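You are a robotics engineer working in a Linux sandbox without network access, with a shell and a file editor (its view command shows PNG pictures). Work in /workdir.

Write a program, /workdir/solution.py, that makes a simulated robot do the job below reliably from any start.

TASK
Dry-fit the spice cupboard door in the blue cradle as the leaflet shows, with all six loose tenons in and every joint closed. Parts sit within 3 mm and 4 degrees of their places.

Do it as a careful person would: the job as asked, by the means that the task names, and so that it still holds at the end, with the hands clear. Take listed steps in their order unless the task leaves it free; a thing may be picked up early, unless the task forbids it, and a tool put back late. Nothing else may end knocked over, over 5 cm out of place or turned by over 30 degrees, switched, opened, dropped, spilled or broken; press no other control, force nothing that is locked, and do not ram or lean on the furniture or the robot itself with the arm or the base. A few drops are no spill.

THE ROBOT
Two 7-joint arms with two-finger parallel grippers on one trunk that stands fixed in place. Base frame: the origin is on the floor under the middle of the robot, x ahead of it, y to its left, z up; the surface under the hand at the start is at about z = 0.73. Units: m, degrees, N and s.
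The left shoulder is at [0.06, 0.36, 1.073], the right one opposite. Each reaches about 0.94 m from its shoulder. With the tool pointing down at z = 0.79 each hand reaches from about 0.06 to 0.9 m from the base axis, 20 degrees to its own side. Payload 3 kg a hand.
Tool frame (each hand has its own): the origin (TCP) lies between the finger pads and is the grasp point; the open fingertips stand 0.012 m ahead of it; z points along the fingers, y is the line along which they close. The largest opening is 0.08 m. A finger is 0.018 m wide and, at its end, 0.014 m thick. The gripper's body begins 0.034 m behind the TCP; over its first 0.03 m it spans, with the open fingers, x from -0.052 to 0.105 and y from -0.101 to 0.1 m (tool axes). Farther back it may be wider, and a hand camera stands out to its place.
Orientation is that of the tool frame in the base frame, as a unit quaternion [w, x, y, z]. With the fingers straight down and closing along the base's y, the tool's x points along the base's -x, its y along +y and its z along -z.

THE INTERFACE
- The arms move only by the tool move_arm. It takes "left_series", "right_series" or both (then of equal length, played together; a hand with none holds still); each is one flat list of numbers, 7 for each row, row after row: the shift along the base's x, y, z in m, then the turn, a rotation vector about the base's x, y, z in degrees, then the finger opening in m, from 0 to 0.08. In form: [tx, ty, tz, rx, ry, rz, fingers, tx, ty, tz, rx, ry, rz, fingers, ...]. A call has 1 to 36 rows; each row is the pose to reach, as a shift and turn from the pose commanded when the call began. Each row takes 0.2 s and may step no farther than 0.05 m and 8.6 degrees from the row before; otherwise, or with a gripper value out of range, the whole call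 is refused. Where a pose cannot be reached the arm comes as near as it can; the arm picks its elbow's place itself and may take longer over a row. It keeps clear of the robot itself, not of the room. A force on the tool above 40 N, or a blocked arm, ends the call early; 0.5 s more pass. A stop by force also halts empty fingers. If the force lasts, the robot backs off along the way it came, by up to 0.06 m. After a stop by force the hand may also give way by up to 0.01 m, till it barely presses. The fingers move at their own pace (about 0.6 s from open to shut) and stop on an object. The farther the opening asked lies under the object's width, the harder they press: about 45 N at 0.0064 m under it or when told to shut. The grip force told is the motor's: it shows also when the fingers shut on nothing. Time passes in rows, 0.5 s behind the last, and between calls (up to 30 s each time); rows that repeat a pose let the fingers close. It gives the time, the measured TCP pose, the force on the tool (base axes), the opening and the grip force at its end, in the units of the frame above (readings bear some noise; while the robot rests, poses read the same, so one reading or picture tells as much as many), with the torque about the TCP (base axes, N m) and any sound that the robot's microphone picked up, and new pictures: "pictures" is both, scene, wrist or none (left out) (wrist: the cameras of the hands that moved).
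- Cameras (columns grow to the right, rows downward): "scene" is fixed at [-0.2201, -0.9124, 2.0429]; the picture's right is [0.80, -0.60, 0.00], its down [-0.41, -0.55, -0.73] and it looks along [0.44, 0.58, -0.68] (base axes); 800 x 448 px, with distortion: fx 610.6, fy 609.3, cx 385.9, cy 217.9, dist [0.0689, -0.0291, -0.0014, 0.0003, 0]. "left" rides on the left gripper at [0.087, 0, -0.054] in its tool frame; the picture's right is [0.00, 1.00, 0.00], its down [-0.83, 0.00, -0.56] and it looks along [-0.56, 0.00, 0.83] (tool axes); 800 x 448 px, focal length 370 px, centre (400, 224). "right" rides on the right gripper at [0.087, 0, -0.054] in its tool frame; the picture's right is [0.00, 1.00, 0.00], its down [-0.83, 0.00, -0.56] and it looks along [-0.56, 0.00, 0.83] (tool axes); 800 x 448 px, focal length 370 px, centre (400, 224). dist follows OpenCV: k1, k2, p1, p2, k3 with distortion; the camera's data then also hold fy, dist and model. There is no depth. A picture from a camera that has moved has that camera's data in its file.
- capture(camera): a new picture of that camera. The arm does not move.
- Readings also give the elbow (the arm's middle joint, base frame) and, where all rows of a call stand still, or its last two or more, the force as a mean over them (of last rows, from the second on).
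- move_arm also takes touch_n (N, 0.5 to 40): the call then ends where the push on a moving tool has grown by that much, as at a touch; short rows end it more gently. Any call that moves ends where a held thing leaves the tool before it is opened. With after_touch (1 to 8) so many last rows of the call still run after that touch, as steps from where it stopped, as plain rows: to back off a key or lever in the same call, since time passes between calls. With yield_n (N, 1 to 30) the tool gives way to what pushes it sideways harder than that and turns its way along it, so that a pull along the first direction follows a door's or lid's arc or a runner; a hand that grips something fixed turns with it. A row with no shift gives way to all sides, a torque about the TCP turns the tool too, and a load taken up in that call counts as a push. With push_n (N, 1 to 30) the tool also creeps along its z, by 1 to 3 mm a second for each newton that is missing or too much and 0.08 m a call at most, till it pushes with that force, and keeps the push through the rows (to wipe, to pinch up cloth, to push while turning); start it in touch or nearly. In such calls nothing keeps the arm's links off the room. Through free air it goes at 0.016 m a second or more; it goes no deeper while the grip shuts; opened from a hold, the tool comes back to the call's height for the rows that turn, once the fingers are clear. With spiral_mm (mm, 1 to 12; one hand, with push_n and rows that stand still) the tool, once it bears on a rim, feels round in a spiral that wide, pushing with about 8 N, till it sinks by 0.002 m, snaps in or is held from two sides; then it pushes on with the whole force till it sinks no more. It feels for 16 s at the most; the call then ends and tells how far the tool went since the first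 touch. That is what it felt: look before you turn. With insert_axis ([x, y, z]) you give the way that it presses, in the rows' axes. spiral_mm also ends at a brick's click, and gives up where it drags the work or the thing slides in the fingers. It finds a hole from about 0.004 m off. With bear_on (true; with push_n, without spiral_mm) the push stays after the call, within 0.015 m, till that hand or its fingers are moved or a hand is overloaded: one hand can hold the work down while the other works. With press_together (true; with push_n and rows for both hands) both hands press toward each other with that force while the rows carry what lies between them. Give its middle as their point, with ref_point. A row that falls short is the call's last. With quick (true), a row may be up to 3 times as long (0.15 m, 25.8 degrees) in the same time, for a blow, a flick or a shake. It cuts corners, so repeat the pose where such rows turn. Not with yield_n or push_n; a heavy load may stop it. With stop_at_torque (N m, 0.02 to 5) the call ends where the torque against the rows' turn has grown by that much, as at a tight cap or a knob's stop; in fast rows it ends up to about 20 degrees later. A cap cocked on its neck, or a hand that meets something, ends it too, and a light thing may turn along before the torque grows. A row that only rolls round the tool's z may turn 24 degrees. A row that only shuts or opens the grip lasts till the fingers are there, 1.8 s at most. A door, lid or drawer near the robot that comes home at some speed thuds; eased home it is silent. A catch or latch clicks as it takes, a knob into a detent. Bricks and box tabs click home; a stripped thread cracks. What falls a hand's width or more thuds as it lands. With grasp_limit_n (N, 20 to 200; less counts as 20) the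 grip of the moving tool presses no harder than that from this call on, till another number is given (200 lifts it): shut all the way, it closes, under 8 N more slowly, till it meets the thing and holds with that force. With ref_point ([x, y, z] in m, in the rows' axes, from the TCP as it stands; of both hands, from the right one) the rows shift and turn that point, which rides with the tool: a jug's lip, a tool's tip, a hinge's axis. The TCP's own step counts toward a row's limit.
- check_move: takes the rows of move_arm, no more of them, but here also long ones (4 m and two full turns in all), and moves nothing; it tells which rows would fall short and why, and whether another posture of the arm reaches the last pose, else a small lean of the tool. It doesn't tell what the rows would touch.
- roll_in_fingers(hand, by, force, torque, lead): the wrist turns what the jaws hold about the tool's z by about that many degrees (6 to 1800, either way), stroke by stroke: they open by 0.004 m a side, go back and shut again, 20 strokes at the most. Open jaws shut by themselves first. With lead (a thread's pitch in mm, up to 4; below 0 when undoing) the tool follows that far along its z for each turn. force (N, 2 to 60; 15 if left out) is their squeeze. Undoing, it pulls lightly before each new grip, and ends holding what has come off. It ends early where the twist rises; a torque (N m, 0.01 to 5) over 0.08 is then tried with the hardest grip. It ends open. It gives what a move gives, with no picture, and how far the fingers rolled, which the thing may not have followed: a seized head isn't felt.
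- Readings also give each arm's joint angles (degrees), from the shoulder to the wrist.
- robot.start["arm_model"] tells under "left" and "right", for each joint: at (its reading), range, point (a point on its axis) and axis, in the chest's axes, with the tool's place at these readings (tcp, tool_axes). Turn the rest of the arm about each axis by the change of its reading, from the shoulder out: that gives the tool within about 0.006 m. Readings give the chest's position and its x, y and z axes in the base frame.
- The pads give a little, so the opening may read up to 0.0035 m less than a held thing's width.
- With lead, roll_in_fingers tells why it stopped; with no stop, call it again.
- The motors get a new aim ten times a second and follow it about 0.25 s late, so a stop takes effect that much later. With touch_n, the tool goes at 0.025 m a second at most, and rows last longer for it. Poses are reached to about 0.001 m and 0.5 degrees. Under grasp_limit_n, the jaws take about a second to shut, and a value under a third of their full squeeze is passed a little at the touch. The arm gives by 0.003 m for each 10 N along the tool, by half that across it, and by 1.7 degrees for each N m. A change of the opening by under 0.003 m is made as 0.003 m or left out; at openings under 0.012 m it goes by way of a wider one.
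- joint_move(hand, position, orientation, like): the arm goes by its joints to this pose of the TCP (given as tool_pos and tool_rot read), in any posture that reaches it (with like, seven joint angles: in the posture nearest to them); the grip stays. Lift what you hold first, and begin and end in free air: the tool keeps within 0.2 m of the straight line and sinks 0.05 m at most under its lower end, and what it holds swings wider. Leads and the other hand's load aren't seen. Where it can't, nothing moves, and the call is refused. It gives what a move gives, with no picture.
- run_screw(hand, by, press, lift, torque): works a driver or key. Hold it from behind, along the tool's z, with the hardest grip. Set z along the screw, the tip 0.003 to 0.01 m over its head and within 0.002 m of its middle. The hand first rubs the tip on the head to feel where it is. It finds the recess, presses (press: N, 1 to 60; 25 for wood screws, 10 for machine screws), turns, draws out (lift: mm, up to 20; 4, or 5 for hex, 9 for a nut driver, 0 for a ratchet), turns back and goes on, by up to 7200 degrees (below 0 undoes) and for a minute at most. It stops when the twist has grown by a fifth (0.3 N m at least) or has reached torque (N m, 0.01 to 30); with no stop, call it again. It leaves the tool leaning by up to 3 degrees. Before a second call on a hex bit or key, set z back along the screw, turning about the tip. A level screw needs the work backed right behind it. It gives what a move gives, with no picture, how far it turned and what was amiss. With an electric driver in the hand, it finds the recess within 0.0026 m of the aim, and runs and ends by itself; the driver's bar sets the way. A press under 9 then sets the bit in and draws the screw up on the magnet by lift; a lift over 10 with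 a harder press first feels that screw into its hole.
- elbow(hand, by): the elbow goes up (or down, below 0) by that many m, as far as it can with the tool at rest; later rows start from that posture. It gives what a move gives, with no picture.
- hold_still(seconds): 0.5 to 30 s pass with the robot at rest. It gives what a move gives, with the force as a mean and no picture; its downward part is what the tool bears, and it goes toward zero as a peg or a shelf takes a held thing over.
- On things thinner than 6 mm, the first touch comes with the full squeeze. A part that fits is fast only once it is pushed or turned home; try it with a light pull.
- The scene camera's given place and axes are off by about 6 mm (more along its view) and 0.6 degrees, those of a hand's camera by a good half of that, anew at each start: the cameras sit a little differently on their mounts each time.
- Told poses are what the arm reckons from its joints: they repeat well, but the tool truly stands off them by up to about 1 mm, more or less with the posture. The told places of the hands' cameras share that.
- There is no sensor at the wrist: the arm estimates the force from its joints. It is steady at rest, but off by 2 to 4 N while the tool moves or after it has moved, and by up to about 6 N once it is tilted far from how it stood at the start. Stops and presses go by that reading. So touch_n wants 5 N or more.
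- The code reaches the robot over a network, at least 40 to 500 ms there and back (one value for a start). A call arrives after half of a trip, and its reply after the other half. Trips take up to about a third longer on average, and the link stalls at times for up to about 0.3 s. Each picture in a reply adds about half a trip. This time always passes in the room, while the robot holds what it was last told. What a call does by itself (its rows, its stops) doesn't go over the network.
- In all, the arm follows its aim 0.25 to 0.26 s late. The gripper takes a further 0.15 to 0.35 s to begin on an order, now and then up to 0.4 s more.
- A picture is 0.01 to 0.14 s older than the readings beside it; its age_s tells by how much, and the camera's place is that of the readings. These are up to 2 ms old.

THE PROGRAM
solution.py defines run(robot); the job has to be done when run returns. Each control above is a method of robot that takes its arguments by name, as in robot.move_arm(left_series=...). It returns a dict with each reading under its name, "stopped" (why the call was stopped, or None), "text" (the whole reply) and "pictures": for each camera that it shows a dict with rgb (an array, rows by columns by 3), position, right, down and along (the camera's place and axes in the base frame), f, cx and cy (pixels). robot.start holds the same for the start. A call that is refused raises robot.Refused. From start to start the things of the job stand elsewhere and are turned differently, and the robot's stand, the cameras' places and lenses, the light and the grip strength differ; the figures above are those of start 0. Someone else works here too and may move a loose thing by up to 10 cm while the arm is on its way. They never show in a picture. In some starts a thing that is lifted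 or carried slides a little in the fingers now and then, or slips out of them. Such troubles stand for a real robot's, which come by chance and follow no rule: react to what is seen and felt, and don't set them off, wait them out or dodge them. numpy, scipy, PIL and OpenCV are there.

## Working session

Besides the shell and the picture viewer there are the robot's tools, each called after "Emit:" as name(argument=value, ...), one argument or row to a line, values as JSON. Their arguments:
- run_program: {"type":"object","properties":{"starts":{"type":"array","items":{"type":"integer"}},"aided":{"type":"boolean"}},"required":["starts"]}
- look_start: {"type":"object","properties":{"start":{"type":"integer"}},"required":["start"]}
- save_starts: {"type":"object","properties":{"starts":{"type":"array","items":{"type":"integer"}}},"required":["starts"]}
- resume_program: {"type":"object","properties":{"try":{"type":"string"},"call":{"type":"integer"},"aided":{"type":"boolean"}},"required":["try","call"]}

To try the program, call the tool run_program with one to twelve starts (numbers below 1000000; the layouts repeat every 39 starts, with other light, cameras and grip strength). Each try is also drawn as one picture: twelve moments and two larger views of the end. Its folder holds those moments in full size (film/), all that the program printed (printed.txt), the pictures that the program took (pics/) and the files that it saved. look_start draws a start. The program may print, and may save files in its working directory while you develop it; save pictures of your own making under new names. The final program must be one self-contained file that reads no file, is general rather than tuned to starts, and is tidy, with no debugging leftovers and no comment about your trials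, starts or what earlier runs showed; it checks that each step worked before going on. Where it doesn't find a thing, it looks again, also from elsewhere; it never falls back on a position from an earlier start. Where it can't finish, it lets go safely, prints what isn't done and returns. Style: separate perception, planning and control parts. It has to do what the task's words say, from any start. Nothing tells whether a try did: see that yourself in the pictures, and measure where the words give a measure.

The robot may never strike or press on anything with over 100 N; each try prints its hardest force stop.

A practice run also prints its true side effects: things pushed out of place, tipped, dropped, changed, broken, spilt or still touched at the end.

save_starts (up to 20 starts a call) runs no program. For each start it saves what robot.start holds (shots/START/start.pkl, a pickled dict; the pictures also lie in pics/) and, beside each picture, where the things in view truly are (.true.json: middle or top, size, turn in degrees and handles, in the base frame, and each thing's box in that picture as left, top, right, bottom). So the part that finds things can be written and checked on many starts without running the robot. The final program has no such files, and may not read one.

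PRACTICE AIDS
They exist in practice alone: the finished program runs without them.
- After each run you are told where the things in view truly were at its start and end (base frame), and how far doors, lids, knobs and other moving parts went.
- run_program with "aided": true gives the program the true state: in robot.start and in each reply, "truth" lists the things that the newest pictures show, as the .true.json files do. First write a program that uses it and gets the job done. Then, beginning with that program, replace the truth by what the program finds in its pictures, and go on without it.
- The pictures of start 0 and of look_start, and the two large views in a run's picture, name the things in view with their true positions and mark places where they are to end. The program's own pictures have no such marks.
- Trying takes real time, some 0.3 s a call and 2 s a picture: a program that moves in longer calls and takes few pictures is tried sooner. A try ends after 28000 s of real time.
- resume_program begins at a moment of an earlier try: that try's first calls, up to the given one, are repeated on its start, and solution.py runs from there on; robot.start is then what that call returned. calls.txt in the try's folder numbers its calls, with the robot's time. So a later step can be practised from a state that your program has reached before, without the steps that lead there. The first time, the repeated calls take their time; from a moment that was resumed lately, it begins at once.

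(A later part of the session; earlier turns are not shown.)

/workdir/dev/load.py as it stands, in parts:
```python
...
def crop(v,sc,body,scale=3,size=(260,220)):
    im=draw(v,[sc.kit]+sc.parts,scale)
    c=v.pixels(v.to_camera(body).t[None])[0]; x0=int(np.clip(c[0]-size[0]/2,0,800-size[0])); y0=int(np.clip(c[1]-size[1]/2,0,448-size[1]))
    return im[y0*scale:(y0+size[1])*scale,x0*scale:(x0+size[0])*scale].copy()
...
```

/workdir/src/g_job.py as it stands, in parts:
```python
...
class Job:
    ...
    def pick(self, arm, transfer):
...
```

Emit:
run_program(
  starts=[269,270,271,272,273,274,275,276,277,278,279,280],
)

```text
start 269: the program ran to its end; ended at 802 s after 418 calls; force stops 0; side effects: none; picture: runs/030_start269/film.png
truly, at the start (base frame, m): grooved stile middle [0.495, 0.11, 0.765], turned -90.0 degrees; grooved stile middle [0.565, 0.11, 0.765], turned -90.0 degrees; end rail middle [0.739, 0.332, 0.801], turned -44.0 degrees; twin groove rail middle [0.484, 0.362, 0.801], turned 166.0 degrees; end rail middle [0.651, 0.457, 0.801], turned -74.0 degrees; painted door panel middle [0.672, -0.18, 0.812], turned -90.0 degrees; painted door panel middle [0.732, -0.18, 0.812], turned -90.0 degrees; loose tenon middle [0.505, -0.135, 0.763], turned -90.0 degrees; loose tenon middle [0.505, -0.182, 0.763], turned -90.0 degrees; loose tenon middle [0.505, -0.229, 0.763], turned -90.0 degrees; loose tenon middle [0.56, -0.135, 0.763], turned -90.0 degrees; loose tenon middle [0.56, -0.182, 0.763], turned -90.0 degrees; loose tenon middle [0.56, -0.229, 0.763], turned -90.0 degrees; door cradle middle [0.685, 0.11, 0.757], turned -90.0 degrees; door kit board middle [0.625, 0.11, 0.75], turned -90.0 degrees; cross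 screwdriver middle [0.88, -0.201, 0.831], turned -90.0 degrees
truly, at the end (base frame, m): grooved stile middle [0.685, 0.111, 0.773], turned -90.0 degrees; grooved stile middle [0.685, 0.111, 0.943], turned -90.0 degrees; end rail middle [0.686, 0.252, 0.858], turned -90.0 degrees; twin groove rail middle [0.685, 0.111, 0.858], turned 90.0 degrees; end rail middle [0.686, -0.03, 0.858], turned 90.0 degrees; painted door panel middle [0.686, 0.181, 0.857], turned -90.0 degrees; painted door panel middle [0.685, 0.041, 0.857], turned -90.0 degrees
truly, parts that move: way bar (green end pushed in: it drives in; red: o slides from -5 (shut) to 5 (open) mm: 5 at the start, 5 to 5 on the way, 5 at the end
The door is dry-fitted in the cradle.

start 270: the program ran to its end; ended at 719 s after 403 calls; force stops 0; side effects: none; picture: runs/030_start270/film.png
truly, at the start (base frame, m): grooved stile middle [0.395, 0.11, 0.765], turned -90.0 degrees; grooved stile middle [0.465, 0.11, 0.765], turned -90.0 degrees; end rail middle [0.616, 0.452, 0.801], turned 46.0 degrees; twin groove rail middle [0.681, 0.208, 0.801], turned 58.0 degrees; end rail middle [0.46, 0.472, 0.801], turned -109.0 degrees; painted door panel middle [0.572, -0.18, 0.812], turned -90.0 degrees; painted door panel middle [0.632, -0.18, 0.812], turned -90.0 degrees; loose tenon middle [0.405, -0.135, 0.763], turned -90.0 degrees; loose tenon middle [0.405, -0.182, 0.763], turned -90.0 degrees; loose tenon middle [0.405, -0.229, 0.763], turned -90.0 degrees; loose tenon middle [0.46, -0.135, 0.763], turned -90.0 degrees; loose tenon middle [0.46, -0.182, 0.763], turned -90.0 degrees; loose tenon middle [0.46, -0.229, 0.763], turned -90.0 degrees; door cradle middle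 [0.585, 0.11, 0.757], turned -90.0 degrees; door kit board middle [0.525, 0.11, 0.75], turned -90.0 degrees; cross screwdriver middle [0.78, -0.201, 0.831], turned -90.0 degrees
truly, at the end (base frame, m): grooved stile middle [0.585, 0.111, 0.773], turned -90.0 degrees; grooved stile middle [0.586, 0.11, 0.943], turned -90.0 degrees; end rail middle [0.586, 0.252, 0.858], turned -90.0 degrees; twin groove rail middle [0.586, 0.11, 0.858], turned 89.0 degrees; end rail middle [0.585, -0.03, 0.858], turned 91.0 degrees; painted door panel middle [0.586, 0.18, 0.857], turned -90.0 degrees; painted door panel middle [0.585, 0.04, 0.857], turned -90.0 degrees
truly, parts that move: way bar (green end pushed in: it drives in; red: o slides from -5 (shut) to 5 (open) mm: 5 at the start, 5 to 5 on the way, 5 at the end; electric cross screwdriver shaft turns from 0 (shut) to 360 (open) degrees: 0 at the start, 0 to 0 on the way, 0 at the end
The door is dry-fitted in the cradle.

start 271: the program ran to its end; ended at 789 s after 425 calls; force stops 0; side effects: none; picture: runs/030_start271/film.png
truly, at the start (base frame, m): grooved stile middle [0.495, 0.11, 0.765], turned -90.0 degrees; grooved stile middle [0.565, 0.11, 0.765], turned -90.0 degrees; end rail middle [0.471, 0.422, 0.801], turned 116.0 degrees; twin groove rail middle [0.521, 0.315, 0.801], turned 6.0 degrees; end rail middle [0.692, 0.475, 0.801], turned -13.0 degrees; painted door panel middle [0.672, -0.18, 0.812], turned -90.0 degrees; painted door panel middle [0.732, -0.18, 0.812], turned -90.0 degrees; loose tenon middle [0.505, -0.135, 0.763], turned -90.0 degrees; loose tenon middle [0.505, -0.182, 0.763], turned -90.0 degrees; loose tenon middle [0.505, -0.229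, 0.763], turned -90.0 degrees; loose tenon middle [0.56, -0.135, 0.763], turned -90.0 degrees; loose tenon middle [0.56, -0.182, 0.763], turned -90.0 degrees; loose tenon middle [0.56, -0.229, 0.763], turned -90.0 degrees; door kit board middle [0.625, 0.11, 0.75], turned -90.0 degrees; door cradle middle [0.685, 0.11, 0.757], turned -90.0 degrees; cross screwdriver middle [0.88, -0.201, 0.831], turned -90.0 degrees
truly, at the end (base frame, m): grooved stile middle [0.685, 0.11, 0.773], turned -90.0 degrees; grooved stile middle [0.685, 0.11, 0.943], turned -90.0 degrees; end rail middle [0.685, -0.031, 0.858], turned 90.0 degrees; twin groove rail middle [0.685, 0.109, 0.858], turned -90.0 degrees; end rail middle [0.685, 0.251, 0.858], turned -90.0 degrees; painted door panel middle [0.685, 0.18, 0.857], turned -90.0 degrees; painted door panel middle [0.685, 0.04, 0.857], turned -90.0 degrees
truly, parts that move: way bar (green end pushed in: it drives in; red: o slides from -5 (shut) to 5 (open) mm: 5 at the start, 5 to 5 on the way, 5 at the end; electric cross screwdriver shaft turns from 0 (shut) to 360 (open) degrees: 0 at the start, 0 to 0 on the way, 0 at the end
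The door is dry-fitted in the cradle.

start 272: the program ran to its end; ended at 732 s after 436 calls; force stops 0; side effects: none; picture: runs/030_start272/film.png
truly, at the start (base frame, m): grooved stile middle [0.545, 0.11, 0.765], turned -90.0 degrees; grooved stile middle [0.615, 0.11, 0.765], turned -90.0 degrees; end rail middle [0.788, 0.405, 0.801], turned -39.0 degrees; twin groove rail middle [0.559, 0.472, 0.801], turned 118.0 degrees; end rail middle [0.68, 0.462, 0.801], turned -90.0 degrees; painted door panel middle [0.722, -0.18, 0.812], turned -90.0 degrees; painted door panel middle [0.782, -0.18, 0.812], turned -90.0 degrees; loose tenon middle [0.555, -0.135, 0.763], turned -90.0 degrees; loose tenon middle [0.555, -0.182, 0.763], turned -90.0 degrees; loose tenon middle [0.555, -0.229, 0.763], turned -90.0 degrees; loose tenon middle [0.61, -0.135, 0.763], turned -90.0 degrees; loose tenon middle [0.61, -0.182, 0.763], turned -90.0 degrees; loose tenon middle [0.61, -0.229, 0.763], turned -90.0 degrees; electric cross screwdriver middle [0.929, -0.117, 0.889], turned -90.0 degrees; cross screwdriver middle [0.93, -0.201, 0.831], turned -90.0 degrees; way bar (green end pushed in: it drives in; red: o middle [0.924, -0.117, 0.838], slid to 0.005 (shut -0.005, open 0.005)
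truly, at the end (base frame, m): grooved stile middle [0.735, 0.109, 0.773], turned -90.0 degrees; grooved stile middle [0.735, 0.109, 0.943], turned -90.0 degrees; end rail middle [0.736, 0.25, 0.858], turned -90.0 degrees; twin groove rail middle [0.735, 0.109, 0.858], turned 90.0 degrees; end rail middle [0.735, -0.032, 0.858], turned 90.0 degrees; painted door panel middle [0.736, 0.179, 0.857], turned -90.0 degrees; painted door panel middle [0.735, 0.039, 0.857], turned -90.0 degrees
truly, parts that move: way bar (green end pushed in: it drives in; red: o slides from -5 (shut) to 5 (open) mm: 5 at the start, 5 to 5 on the way, 5 at the end; electric cross screwdriver shaft turns from 0 (shut) to 360 (open) degrees: 0 at the start, 0 to 0 on the way, 0 at the end
The door is dry-fitted in the cradle.

start 273: the program ran to its end; ended at 858 s after 470 calls; force stops 0; side effects: none; picture: runs/030_start273/film.png
truly, at the start (base frame, m): grooved stile middle [0.495, 0.06, 0.765], turned -90.0 degrees; grooved stile middle [0.565, 0.06, 0.765], turned -90.0 degrees; end rail middle [0.439, 0.0, 0.801], turned -150.0 degrees; twin groove rail middle [0.513, 0.421, 0.801], turned -59.0 degrees; end rail middle [0.793, 0.17, 0.801], turned 50.0 degrees; painted door panel middle [0.672, -0.23, 0.812], turned -90.0 degrees; painted door panel middle [0.732, -0.23, 0.812], turned -90.0 degrees; loose tenon middle [0.505, -0.185, 0.763], turned -90.0 degrees; loose tenon middle [0.505, -0.232, 0.763], turned -90.0 degrees; loose tenon middle [0.505, -0.279, 0.763], turned -90.0 degrees; loose tenon middle [0.56, -0.185, 0.763], turned -90.0 degrees; loose tenon middle [0.56, -0.232, 0.763], turned -90.0 degrees; loose tenon middle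 [0.56, -0.279, 0.763], turned -90.0 degrees; door kit board middle [0.625, 0.06, 0.75], turned -90.0 degrees; door cradle middle [0.685, 0.06, 0.757], turned -90.0 degrees; electric cross screwdriver middle [0.879, -0.167, 0.889], turned -90.0 degrees
truly, at the end (base frame, m): grooved stile middle [0.685, 0.06, 0.773], turned -90.0 degrees; grooved stile middle [0.685, 0.061, 0.943], turned -90.0 degrees; end rail middle [0.685, -0.08, 0.858], turned 90.0 degrees; twin groove rail middle [0.685, 0.06, 0.858], turned -90.0 degrees; end rail middle [0.686, 0.201, 0.858], turned -91.0 degrees; painted door panel middle [0.685, 0.131, 0.857], turned -90.0 degrees; painted door panel middle [0.685, -0.01, 0.857], turned -90.0 degrees
truly, parts that move: way bar (green end pushed in: it drives in; red: o slides from -5 (shut) to 5 (open) mm: 5 at the start, 5 to 5 on the way, 5 at the end
Trying anew: the left arm was stopped: stopped in row 15 (left hand): the held thing left the tool; the commanded pose is now the measured one.
The door is dry-fitted in the cradle.

start 274: the program ran to its end; ended at 750 s after 440 calls; force stops 0; side effects: none; picture: runs/030_start274/film.png
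truly, at the start (base frame, m): grooved stile middle [0.545, 0.06, 0.765], turned -90.0 degrees; grooved stile middle [0.615, 0.06, 0.765], turned -90.0 degrees; end rail middle [0.805, 0.325, 0.801], turned 63.0 degrees; twin groove rail middle [0.813, 0.192, 0.801], turned -82.0 degrees; end rail middle [0.501, 0.093, 0.801], turned -59.0 degrees; painted door panel middle [0.722, -0.23, 0.812], turned -90.0 degrees; painted door panel middle [0.782, -0.23, 0.812], turned -90.0 degrees; loose tenon middle [0.555, -0.185, 0.763], turned -90.0 degrees; loose tenon middle [0.555, -0.232, 0.763], turned -90.0 degrees; loose tenon middle [0.555, -0.279, 0.763], turned -90.0 degrees; loose tenon middle [0.61, -0.185, 0.763], turned -90.0 degrees; loose tenon middle [0.61, -0.232, 0.763], turned -90.0 degrees; loose tenon middle [0.61, -0.279, 0.763], turned -90.0 degrees; door cradle middle [0.735, 0.06, 0.757], turned -90.0 degrees; door kit board middle [0.675, 0.06, 0.75], turned -90.0 degrees; cross screwdriver middle [0.93, -0.251, 0.831], turned -90.0 degrees
truly, at the end (base frame, m): grooved stile middle [0.735, 0.059, 0.773], turned -90.0 degrees; grooved stile middle [0.735, 0.06, 0.943], turned -90.0 degrees; end rail middle [0.735, 0.201, 0.858], turned -90.0 degrees; twin groove rail middle [0.735, 0.06, 0.858], turned -90.0 degrees; end rail middle [0.735, -0.081, 0.858], turned 90.0 degrees; painted door panel middle [0.736, 0.131, 0.857], turned -90.0 degrees; painted door panel middle [0.735, -0.011, 0.857], turned -90.0 degrees
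truly, parts that move: way bar (green end pushed in: it drives in; red: o slides from -5 (shut) to 5 (open) mm: 5 at the start, 5 to 5 on the way, 5 at the end; electric cross screwdriver shaft turns from 0 (shut) to 360 (open) degrees: 0 at the start, 0 to 0 on the way, 0 at the end
The door is dry-fitted in the cradle.

start 275: the program ran to its end; ended at 748 s after 425 calls; force stops 0; side effects: none; picture: runs/030_start275/film.png
truly, at the start (base frame, m): grooved stile middle [0.545, 0.06, 0.765], turned -90.0 degrees; grooved stile middle [0.615, 0.06, 0.765], turned -90.0 degrees; end rail middle [0.686, 0.424, 0.801], turned -158.0 degrees; twin groove rail middle [0.795, 0.385, 0.801], turned -144.0 degrees; end rail middle [0.551, 0.406, 0.801], turned 89.0 degrees; painted door panel middle [0.722, -0.23, 0.812], turned -90.0 degrees; painted door panel middle [0.782, -0.23, 0.812], turned -90.0 degrees; loose tenon middle [0.555, -0.185, 0.763], turned -90.0 degrees; loose tenon middle [0.555, -0.232, 0.763], turned -90.0 degrees; loose tenon middle [0.555, -0.279, 0.763], turned -90.0 degrees; loose tenon middle [0.61, -0.185, 0.763], turned -90.0 degrees; loose tenon middle [0.61, -0.232, 0.763], turned -90.0 degrees; loose tenon middle [0.61, -0.279, 0.763], turned -90.0 degrees; door kit board middle [0.675, 0.06, 0.75], turned -90.0 degrees; door cradle middle [0.735, 0.06, 0.757], turned -90.0 degrees; cross screwdriver middle [0.93, -0.251, 0.831], turned -90.0 degrees
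truly, at the end (base frame, m): grooved stile middle [0.735, 0.06, 0.773], turned -90.0 degrees; grooved stile middle [0.735, 0.06, 0.943], turned -90.0 degrees; end rail middle [0.736, 0.201, 0.858], turned -90.0 degrees; twin groove rail middle [0.735, 0.06, 0.858], turned -90.0 degrees; end rail middle [0.735, -0.081, 0.858], turned 90.0 degrees; painted door panel middle [0.735, 0.13, 0.857], turned -90.0 degrees; painted door panel middle [0.735, -0.01, 0.857], turned -90.0 degrees
truly, parts that move: way bar (green end pushed in: it drives in; red: o slides from -5 (shut) to 5 (open) mm: 5 at the start, 5 to 5 on the way, 5 at the end
The door is dry-fitted in the cradle.

start 276: the program ran to its end; ended at 670 s after 399 calls; force stops 0; side effects: none; picture: runs/030_start276/film.png
truly, at the start (base frame, m): grooved stile middle [0.445, 0.16, 0.765], turned -90.0 degrees; grooved stile middle [0.515, 0.16, 0.765], turned -90.0 degrees; end rail middle [0.563, 0.518, 0.801], turned -111.0 degrees; twin groove rail middle [0.412, 0.399, 0.801], turned 130.0 degrees; end rail middle [0.747, 0.259, 0.801], turned -66.0 degrees; painted door panel middle [0.622, -0.13, 0.812], turned -90.0 degrees; painted door panel middle [0.682, -0.13, 0.812], turned -90.0 degrees; loose tenon middle [0.455, -0.085, 0.763], turned -90.0 degrees; loose tenon middle [0.455, -0.132, 0.763], turned -90.0 degrees; loose tenon middle [0.455, -0.179, 0.763], turned -90.0 degrees; loose tenon middle [0.51, -0.085, 0.763], turned -90.0 degrees; loose tenon middle [0.51, -0.132, 0.763], turned -90.0 degrees; loose tenon middle [0.51, -0.179, 0.763], turned -90.0 degrees; cross screwdriver middle [0.83, -0.151, 0.831], turned -90.0 degrees; electric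 cross screwdriver middle [0.829, -0.067, 0.889], turned -90.0 degrees; way bar (green end pushed in: it drives in; red: o middle [0.824, -0.067, 0.838], slid to 0.005 (shut -0.005, open 0.005)
truly, at the end (base frame, m): grooved stile middle [0.635, 0.159, 0.773], turned -90.0 degrees; grooved stile middle [0.635, 0.159, 0.943], turned -90.0 degrees; end rail middle [0.636, 0.018, 0.858], turned 90.0 degrees; twin groove rail middle [0.636, 0.159, 0.858], turned 90.0 degrees; end rail middle [0.636, 0.3, 0.858], turned -90.0 degrees; painted door panel middle [0.636, 0.23, 0.857], turned -90.0 degrees; painted door panel middle [0.635, 0.089, 0.857], turned -90.0 degrees
truly, parts that move: way bar (green end pushed in: it drives in; red: o slides from -5 (shut) to 5 (open) mm: 5 at the start, 5 to 5 on the way, 5 at the end; electric cross screwdriver shaft turns from 0 (shut) to 360 (open) degrees: 0 at the start, 0 to 0 on the way, 0 at the end
The door is dry-fitted in the cradle.

start 277: the program ran to its end; ended at 864 s after 447 calls; force stops 0; side effects: none; picture: runs/030_start277/film.png
truly, at the start (base frame, m): grooved stile middle [0.545, 0.11, 0.765], turned -90.0 degrees; grooved stile middle [0.615, 0.11, 0.765], turned -90.0 degrees; end rail middle [0.753, 0.461, 0.801], turned -34.0 degrees; twin groove rail middle [0.546, 0.335, 0.801], turned 103.0 degrees; end rail middle [0.792, 0.358, 0.801], turned -56.0 degrees; painted door panel middle [0.722, -0.18, 0.812], turned -90.0 degrees; painted door panel middle [0.782, -0.18, 0.812], turned -90.0 degrees; loose tenon middle [0.555, -0.135, 0.763], turned -90.0 degrees; loose tenon middle [0.555, -0.182, 0.763], turned -90.0 degrees; loose tenon middle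 [0.555, -0.229, 0.763], turned -90.0 degrees; loose tenon middle [0.61, -0.135, 0.763], turned -90.0 degrees; loose tenon middle [0.61, -0.182, 0.763], turned -90.0 degrees; loose tenon middle [0.61, -0.229, 0.763], turned -90.0 degrees; door kit board middle [0.675, 0.11, 0.75], turned -90.0 degrees; door cradle middle [0.735, 0.11, 0.757], turned -90.0 degrees; electric cross screwdriver middle [0.929, -0.117, 0.889], turned -90.0 degrees
truly, at the end (base frame, m): grooved stile middle [0.735, 0.11, 0.773], turned -90.0 degrees; grooved stile middle [0.735, 0.11, 0.943], turned -90.0 degrees; end rail middle [0.736, -0.031, 0.858], turned 90.0 degrees; twin groove rail middle [0.735, 0.11, 0.858], turned 90.0 degrees; end rail middle [0.735, 0.251, 0.858], turned -90.0 degrees; painted door panel middle [0.735, 0.182, 0.857], turned -90.0 degrees; painted door panel middle [0.735, 0.04, 0.857], turned -90.0 degrees
truly, parts that move: way bar (green end pushed in: it drives in; red: o slides from -5 (shut) to 5 (open) mm: 5 at the start, 5 to 5 on the way, 5 at the end; electric cross screwdriver shaft turns from 0 (shut) to 360 (open) degrees: 0 at the start, 0 to 0 on the way, 0 at the end
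The door is dry-fitted in the cradle.

start 278: the program ran to its end; ended at 949 s after 545 calls; force stops 0; side effects: none; picture: runs/030_start278/film.png
truly, at the start (base frame, m): grooved stile middle [0.595, -0.04, 0.765], turned -90.0 degrees; grooved stile middle [0.665, -0.04, 0.765], turned -90.0 degrees; end rail middle [0.578, 0.259, 0.801], turned 148.0 degrees; twin groove rail middle [0.822, 0.214, 0.801], turned 140.0 degrees; end rail middle [0.702, 0.021, 0.801], turned -97.0 degrees; painted door panel middle [0.772, -0.33, 0.812], turned -90.0 degrees; painted door panel middle [0.835, -0.33, 0.812], turned -90.0 degrees; loose tenon middle [0.605, -0.285, 0.763], turned -90.0 degrees; loose tenon middle [0.605, -0.332, 0.763], turned -90.0 degrees; loose tenon middle [0.605, -0.379, 0.763], turned -90.0 degrees; loose tenon middle [0.66, -0.285, 0.763], turned -90.0 degrees; loose tenon middle [0.66, -0.332, 0.763], turned -90.0 degrees; loose tenon middle [0.66, -0.379, 0.763], turned -90.0 degrees; door kit board middle [0.725, -0.04, 0.75], turned -90.0 degrees; door cradle middle [0.785, -0.04, 0.757], turned -90.0 degrees
truly, at the end (base frame, m): grooved stile middle [0.785, -0.041, 0.773], turned -90.0 degrees; grooved stile middle [0.785, -0.04, 0.943], turned -90.0 degrees; end rail middle [0.785, -0.182, 0.858], turned 90.0 degrees; twin groove rail middle [0.785, -0.041, 0.858], turned -90.0 degrees; end rail middle [0.785, 0.102, 0.858], turned -90.0 degrees; painted door panel middle [0.785, 0.031, 0.857], turned -90.0 degrees; painted door panel middle [0.785, -0.11, 0.857], turned -90.0 degrees
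truly, parts that move: way bar (green end pushed in: it drives in; red: o slides from -5 (shut) to 5 (open) mm: 5 at the start, 5 to 5 on the way, 5 at the end; electric cross screwdriver shaft turns from 0 (shut) to 360 (open) degrees: 0 at the start, 0 to 0 on the way, 0 at the end
Trying anew: the right arm was stopped: stopped in row 24 (right hand): the held thing left the tool; the commanded pose is now the measured one.
Trying anew: the right arm was stopped: stopped in row 5 (right hand): the held thing left the tool; the commanded pose is now the measured one.
The door is dry-fitted in the cradle.

start 279: the program ran to its end; ended at 708 s after 415 calls; force stops 0; side effects: none; picture: runs/030_start279/film.png
truly, at the start (base frame, m): grooved stile middle [0.437, -0.112, 0.761], turned 92.0 degrees; grooved stile middle [0.565, 0.06, 0.765], turned -90.0 degrees; end rail middle [0.463, 0.101, 0.801], turned -14.0 degrees; twin groove rail middle [0.5, 0.243, 0.801], turned -144.0 degrees; end rail middle [0.44, 0.252, 0.801], turned -77.0 degrees; painted door panel middle [0.672, -0.23, 0.812], turned -90.0 degrees; painted door panel middle [0.732, -0.23, 0.812], turned -90.0 degrees; loose tenon middle [0.505, -0.185, 0.763], turned -90.0 degrees; loose tenon middle [0.505, -0.232, 0.763], turned -90.0 degrees; loose tenon middle [0.505, -0.279, 0.763], turned -90.0 degrees; loose tenon middle [0.56, -0.185, 0.763], turned -90.0 degrees; loose tenon middle [0.56, -0.232, 0.763], turned -90.0 degrees; loose tenon middle [0.56, -0.279, 0.763], turned -90.0 degrees; door kit board middle [0.625, 0.06, 0.75], turned -90.0 degrees; door cradle middle [0.685, 0.06, 0.757], turned -90.0 degrees; cross screwdriver middle [0.88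, -0.251, 0.831], turned -90.0 degrees
truly, at the end (base frame, m): grooved stile middle [0.685, 0.061, 0.773], turned 90.0 degrees; grooved stile middle [0.685, 0.061, 0.943], turned -90.0 degrees; end rail middle [0.686, 0.202, 0.858], turned -90.0 degrees; twin groove rail middle [0.685, 0.061, 0.858], turned 90.0 degrees; end rail middle [0.685, -0.081, 0.858], turned 90.0 degrees; painted door panel middle [0.685, 0.131, 0.857], turned -90.0 degrees; painted door panel middle [0.685, -0.01, 0.857], turned -90.0 degrees
truly, parts that move: way bar (green end pushed in: it drives in; red: o slides from -5 (shut) to 5 (open) mm: 5 at the start, 5 to 5 on the way, 5 at the end
The door is dry-fitted in the cradle.

start 280: the program ran to its end; ended at 801 s after 442 calls; force stops 0; side effects: none; picture: runs/030_start280/film.png
truly, at the start (base frame, m): grooved stile middle [0.545, 0.06, 0.765], turned -90.0 degrees; grooved stile middle [0.615, 0.06, 0.765], turned -90.0 degrees; end rail middle [0.508, 0.386, 0.801], turned -31.0 degrees; twin groove rail middle [0.658, 0.168, 0.801], turned -91.0 degrees; end rail middle [0.77, 0.287, 0.801], turned -116.0 degrees; painted door panel middle [0.722, -0.23, 0.812], turned -90.0 degrees; painted door panel middle [0.782, -0.23, 0.812], turned -90.0 degrees; loose tenon middle [0.555, -0.185, 0.763], turned -90.0 degrees; loose tenon middle [0.555, -0.232, 0.763], turned -90.0 degrees; loose tenon middle [0.555, -0.279, 0.763], turned -90.0 degrees; loose tenon middle [0.61, -0.185, 0.763], turned -90.0 degrees; loose tenon middle [0.61, -0.232, 0.763], turned -90.0 degrees; loose tenon middle [0.61, -0.279, 0.763], turned -90.0 degrees; door kit board middle [0.675, 0.06,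 0.75], turned -90.0 degrees; door cradle middle [0.735, 0.06, 0.757], turned -90.0 degrees
truly, at the end (base frame, m): grooved stile middle [0.735, 0.06, 0.773], turned -90.0 degrees; grooved stile middle [0.735, 0.061, 0.943], turned -90.0 degrees; end rail middle [0.736, -0.081, 0.858], turned 90.0 degrees; twin groove rail middle [0.736, 0.06, 0.858], turned -90.0 degrees; end rail middle [0.736, 0.202, 0.858], turned -90.0 degrees; painted door panel middle [0.735, 0.131, 0.857], turned -90.0 degrees; painted door panel middle [0.736, -0.01, 0.857], turned -90.0 degrees
truly, parts that move: way bar (green end pushed in: it drives in; red: o slides from -5 (shut) to 5 (open) mm: 5 at the start, 5 to 5 on the way, 5 at the end; electric cross screwdriver shaft turns from 0 (shut) to 360 (open) degrees: 0 at the start, 0 to 0 on the way, 0 at the end
The door is dry-fitted in the cradle.
```

```bash
cd /workdir; cmp solution.py dev/solution_030.py && echo "solution.py is the build that was tried"; ls runs/030_start278 runs/030_start278/film; for d in runs/030_*; do echo "$d: $(tr '\n' '|' < $d/printed.txt | cut -c1-260)"; done
```

```text
solution.py is the build that was tried
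runs/030_start278:
calls.txt
film
film.png
pics
printed.txt
solution.py

runs/030_start278/film:
00_0s.png
01_26s.png
02_64s.png
03_126s.png
04_177s.png
05_221s.png
06_314s.png
07_394s.png
08_539s.png
09_666s.png
10_868s.png
11_949s.png
runs/030_start269: The door is dry-fitted in the cradle.|
runs/030_start270: The door is dry-fitted in the cradle.|
runs/030_start271: The door is dry-fitted in the cradle.|
runs/030_start272: The door is dry-fitted in the cradle.|
runs/030_start273: Trying anew: the left arm was stopped: stopped in row 15 (left hand): the held thing left the tool; the commanded pose is now the measured one.|The door is dry-fitted in the cradle.|
runs/030_start274: The door is dry-fitted in the cradle.|
runs/030_start275: The door is dry-fitted in the cradle.|
runs/030_start276: The door is dry-fitted in the cradle.|
runs/030_start277: The door is dry-fitted in the cradle.|
runs/030_start278: Trying anew: the right arm was stopped: stopped in row 24 (right hand): the held thing left the tool; the commanded pose is now the measured one.|Trying anew: the right arm was stopped: stopped in row 5 (right hand): the held thing left the tool; the commanded
runs/030_start279: The door is dry-fitted in the cradle.|
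runs/030_start280: The door is dry-fitted in the cradle.|
```

View /workdir/runs/030_start278/film.png

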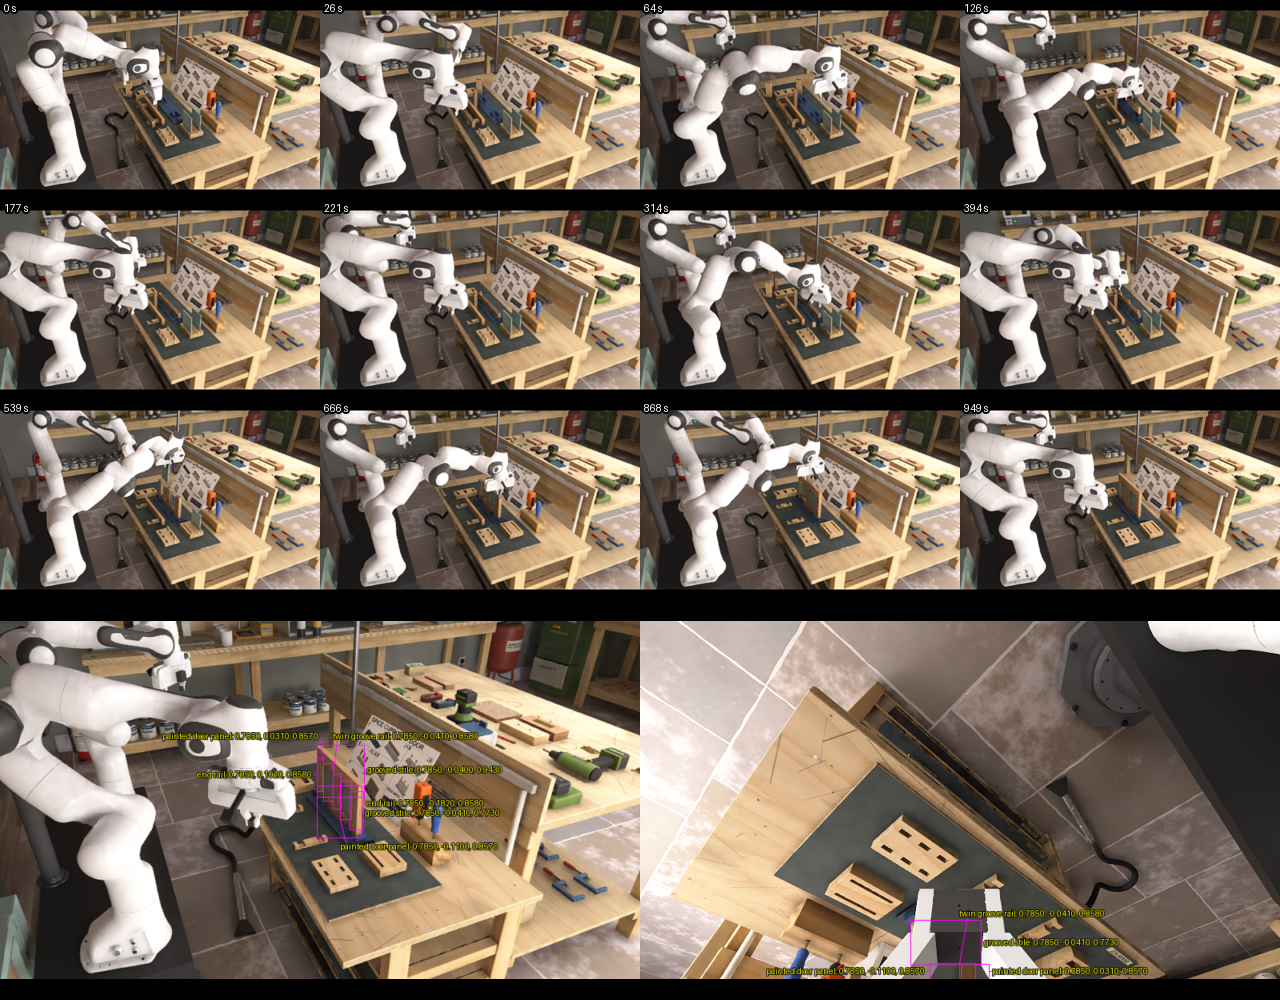

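```bash
cd /workdir; ls runs/030_start269/pics | tail -4; cat > dev/endmont.py <<'EOF'
import sys, glob
from PIL import Image, ImageDraw
batch = sys.argv[1]
dirs = sorted(glob.glob(f"/workdir/runs/{batch}_start*"))
def sheet(pick, crop, size, name, cols):
    rows = -(-len(dirs) // cols)
    out = Image.new("RGB", (cols * size[0], rows * size[1]))
    for i, d in enumerate(dirs):
        im = Image.open(pick(d)).convert("RGB")
        im = im.crop([int(c * s) for c, s in zip(crop, im.size * 2)]).resize(size, Image.LANCZOS)
        ImageDraw.Draw(im).text((4, 4), d.split("start")[-1], fill=(255, 255, 0))
        out.paste(im, (i % cols * size[0], i // cols * size[1]))
    out.save(f"/workdir/v/{batch}_{name}.png")
sheet(lambda d: sorted(glob.glob(d + "/pics/*left.png"))[-1], (0, 0, 1, 1), (533, 298), "wrist", 3)
sheet(lambda d: sorted(glob.glob(d + "/film/*.png"))[-1], (0.28, 0.2, 0.8, 0.9), (400, 302), "scene", 4)
EOF
python3 dev/endmont.py 030; ls v/030_*
```

```text
461_left.json
461_left.png
463_left.json
463_left.png
v/030_scene.png
v/030_wrist.png
```

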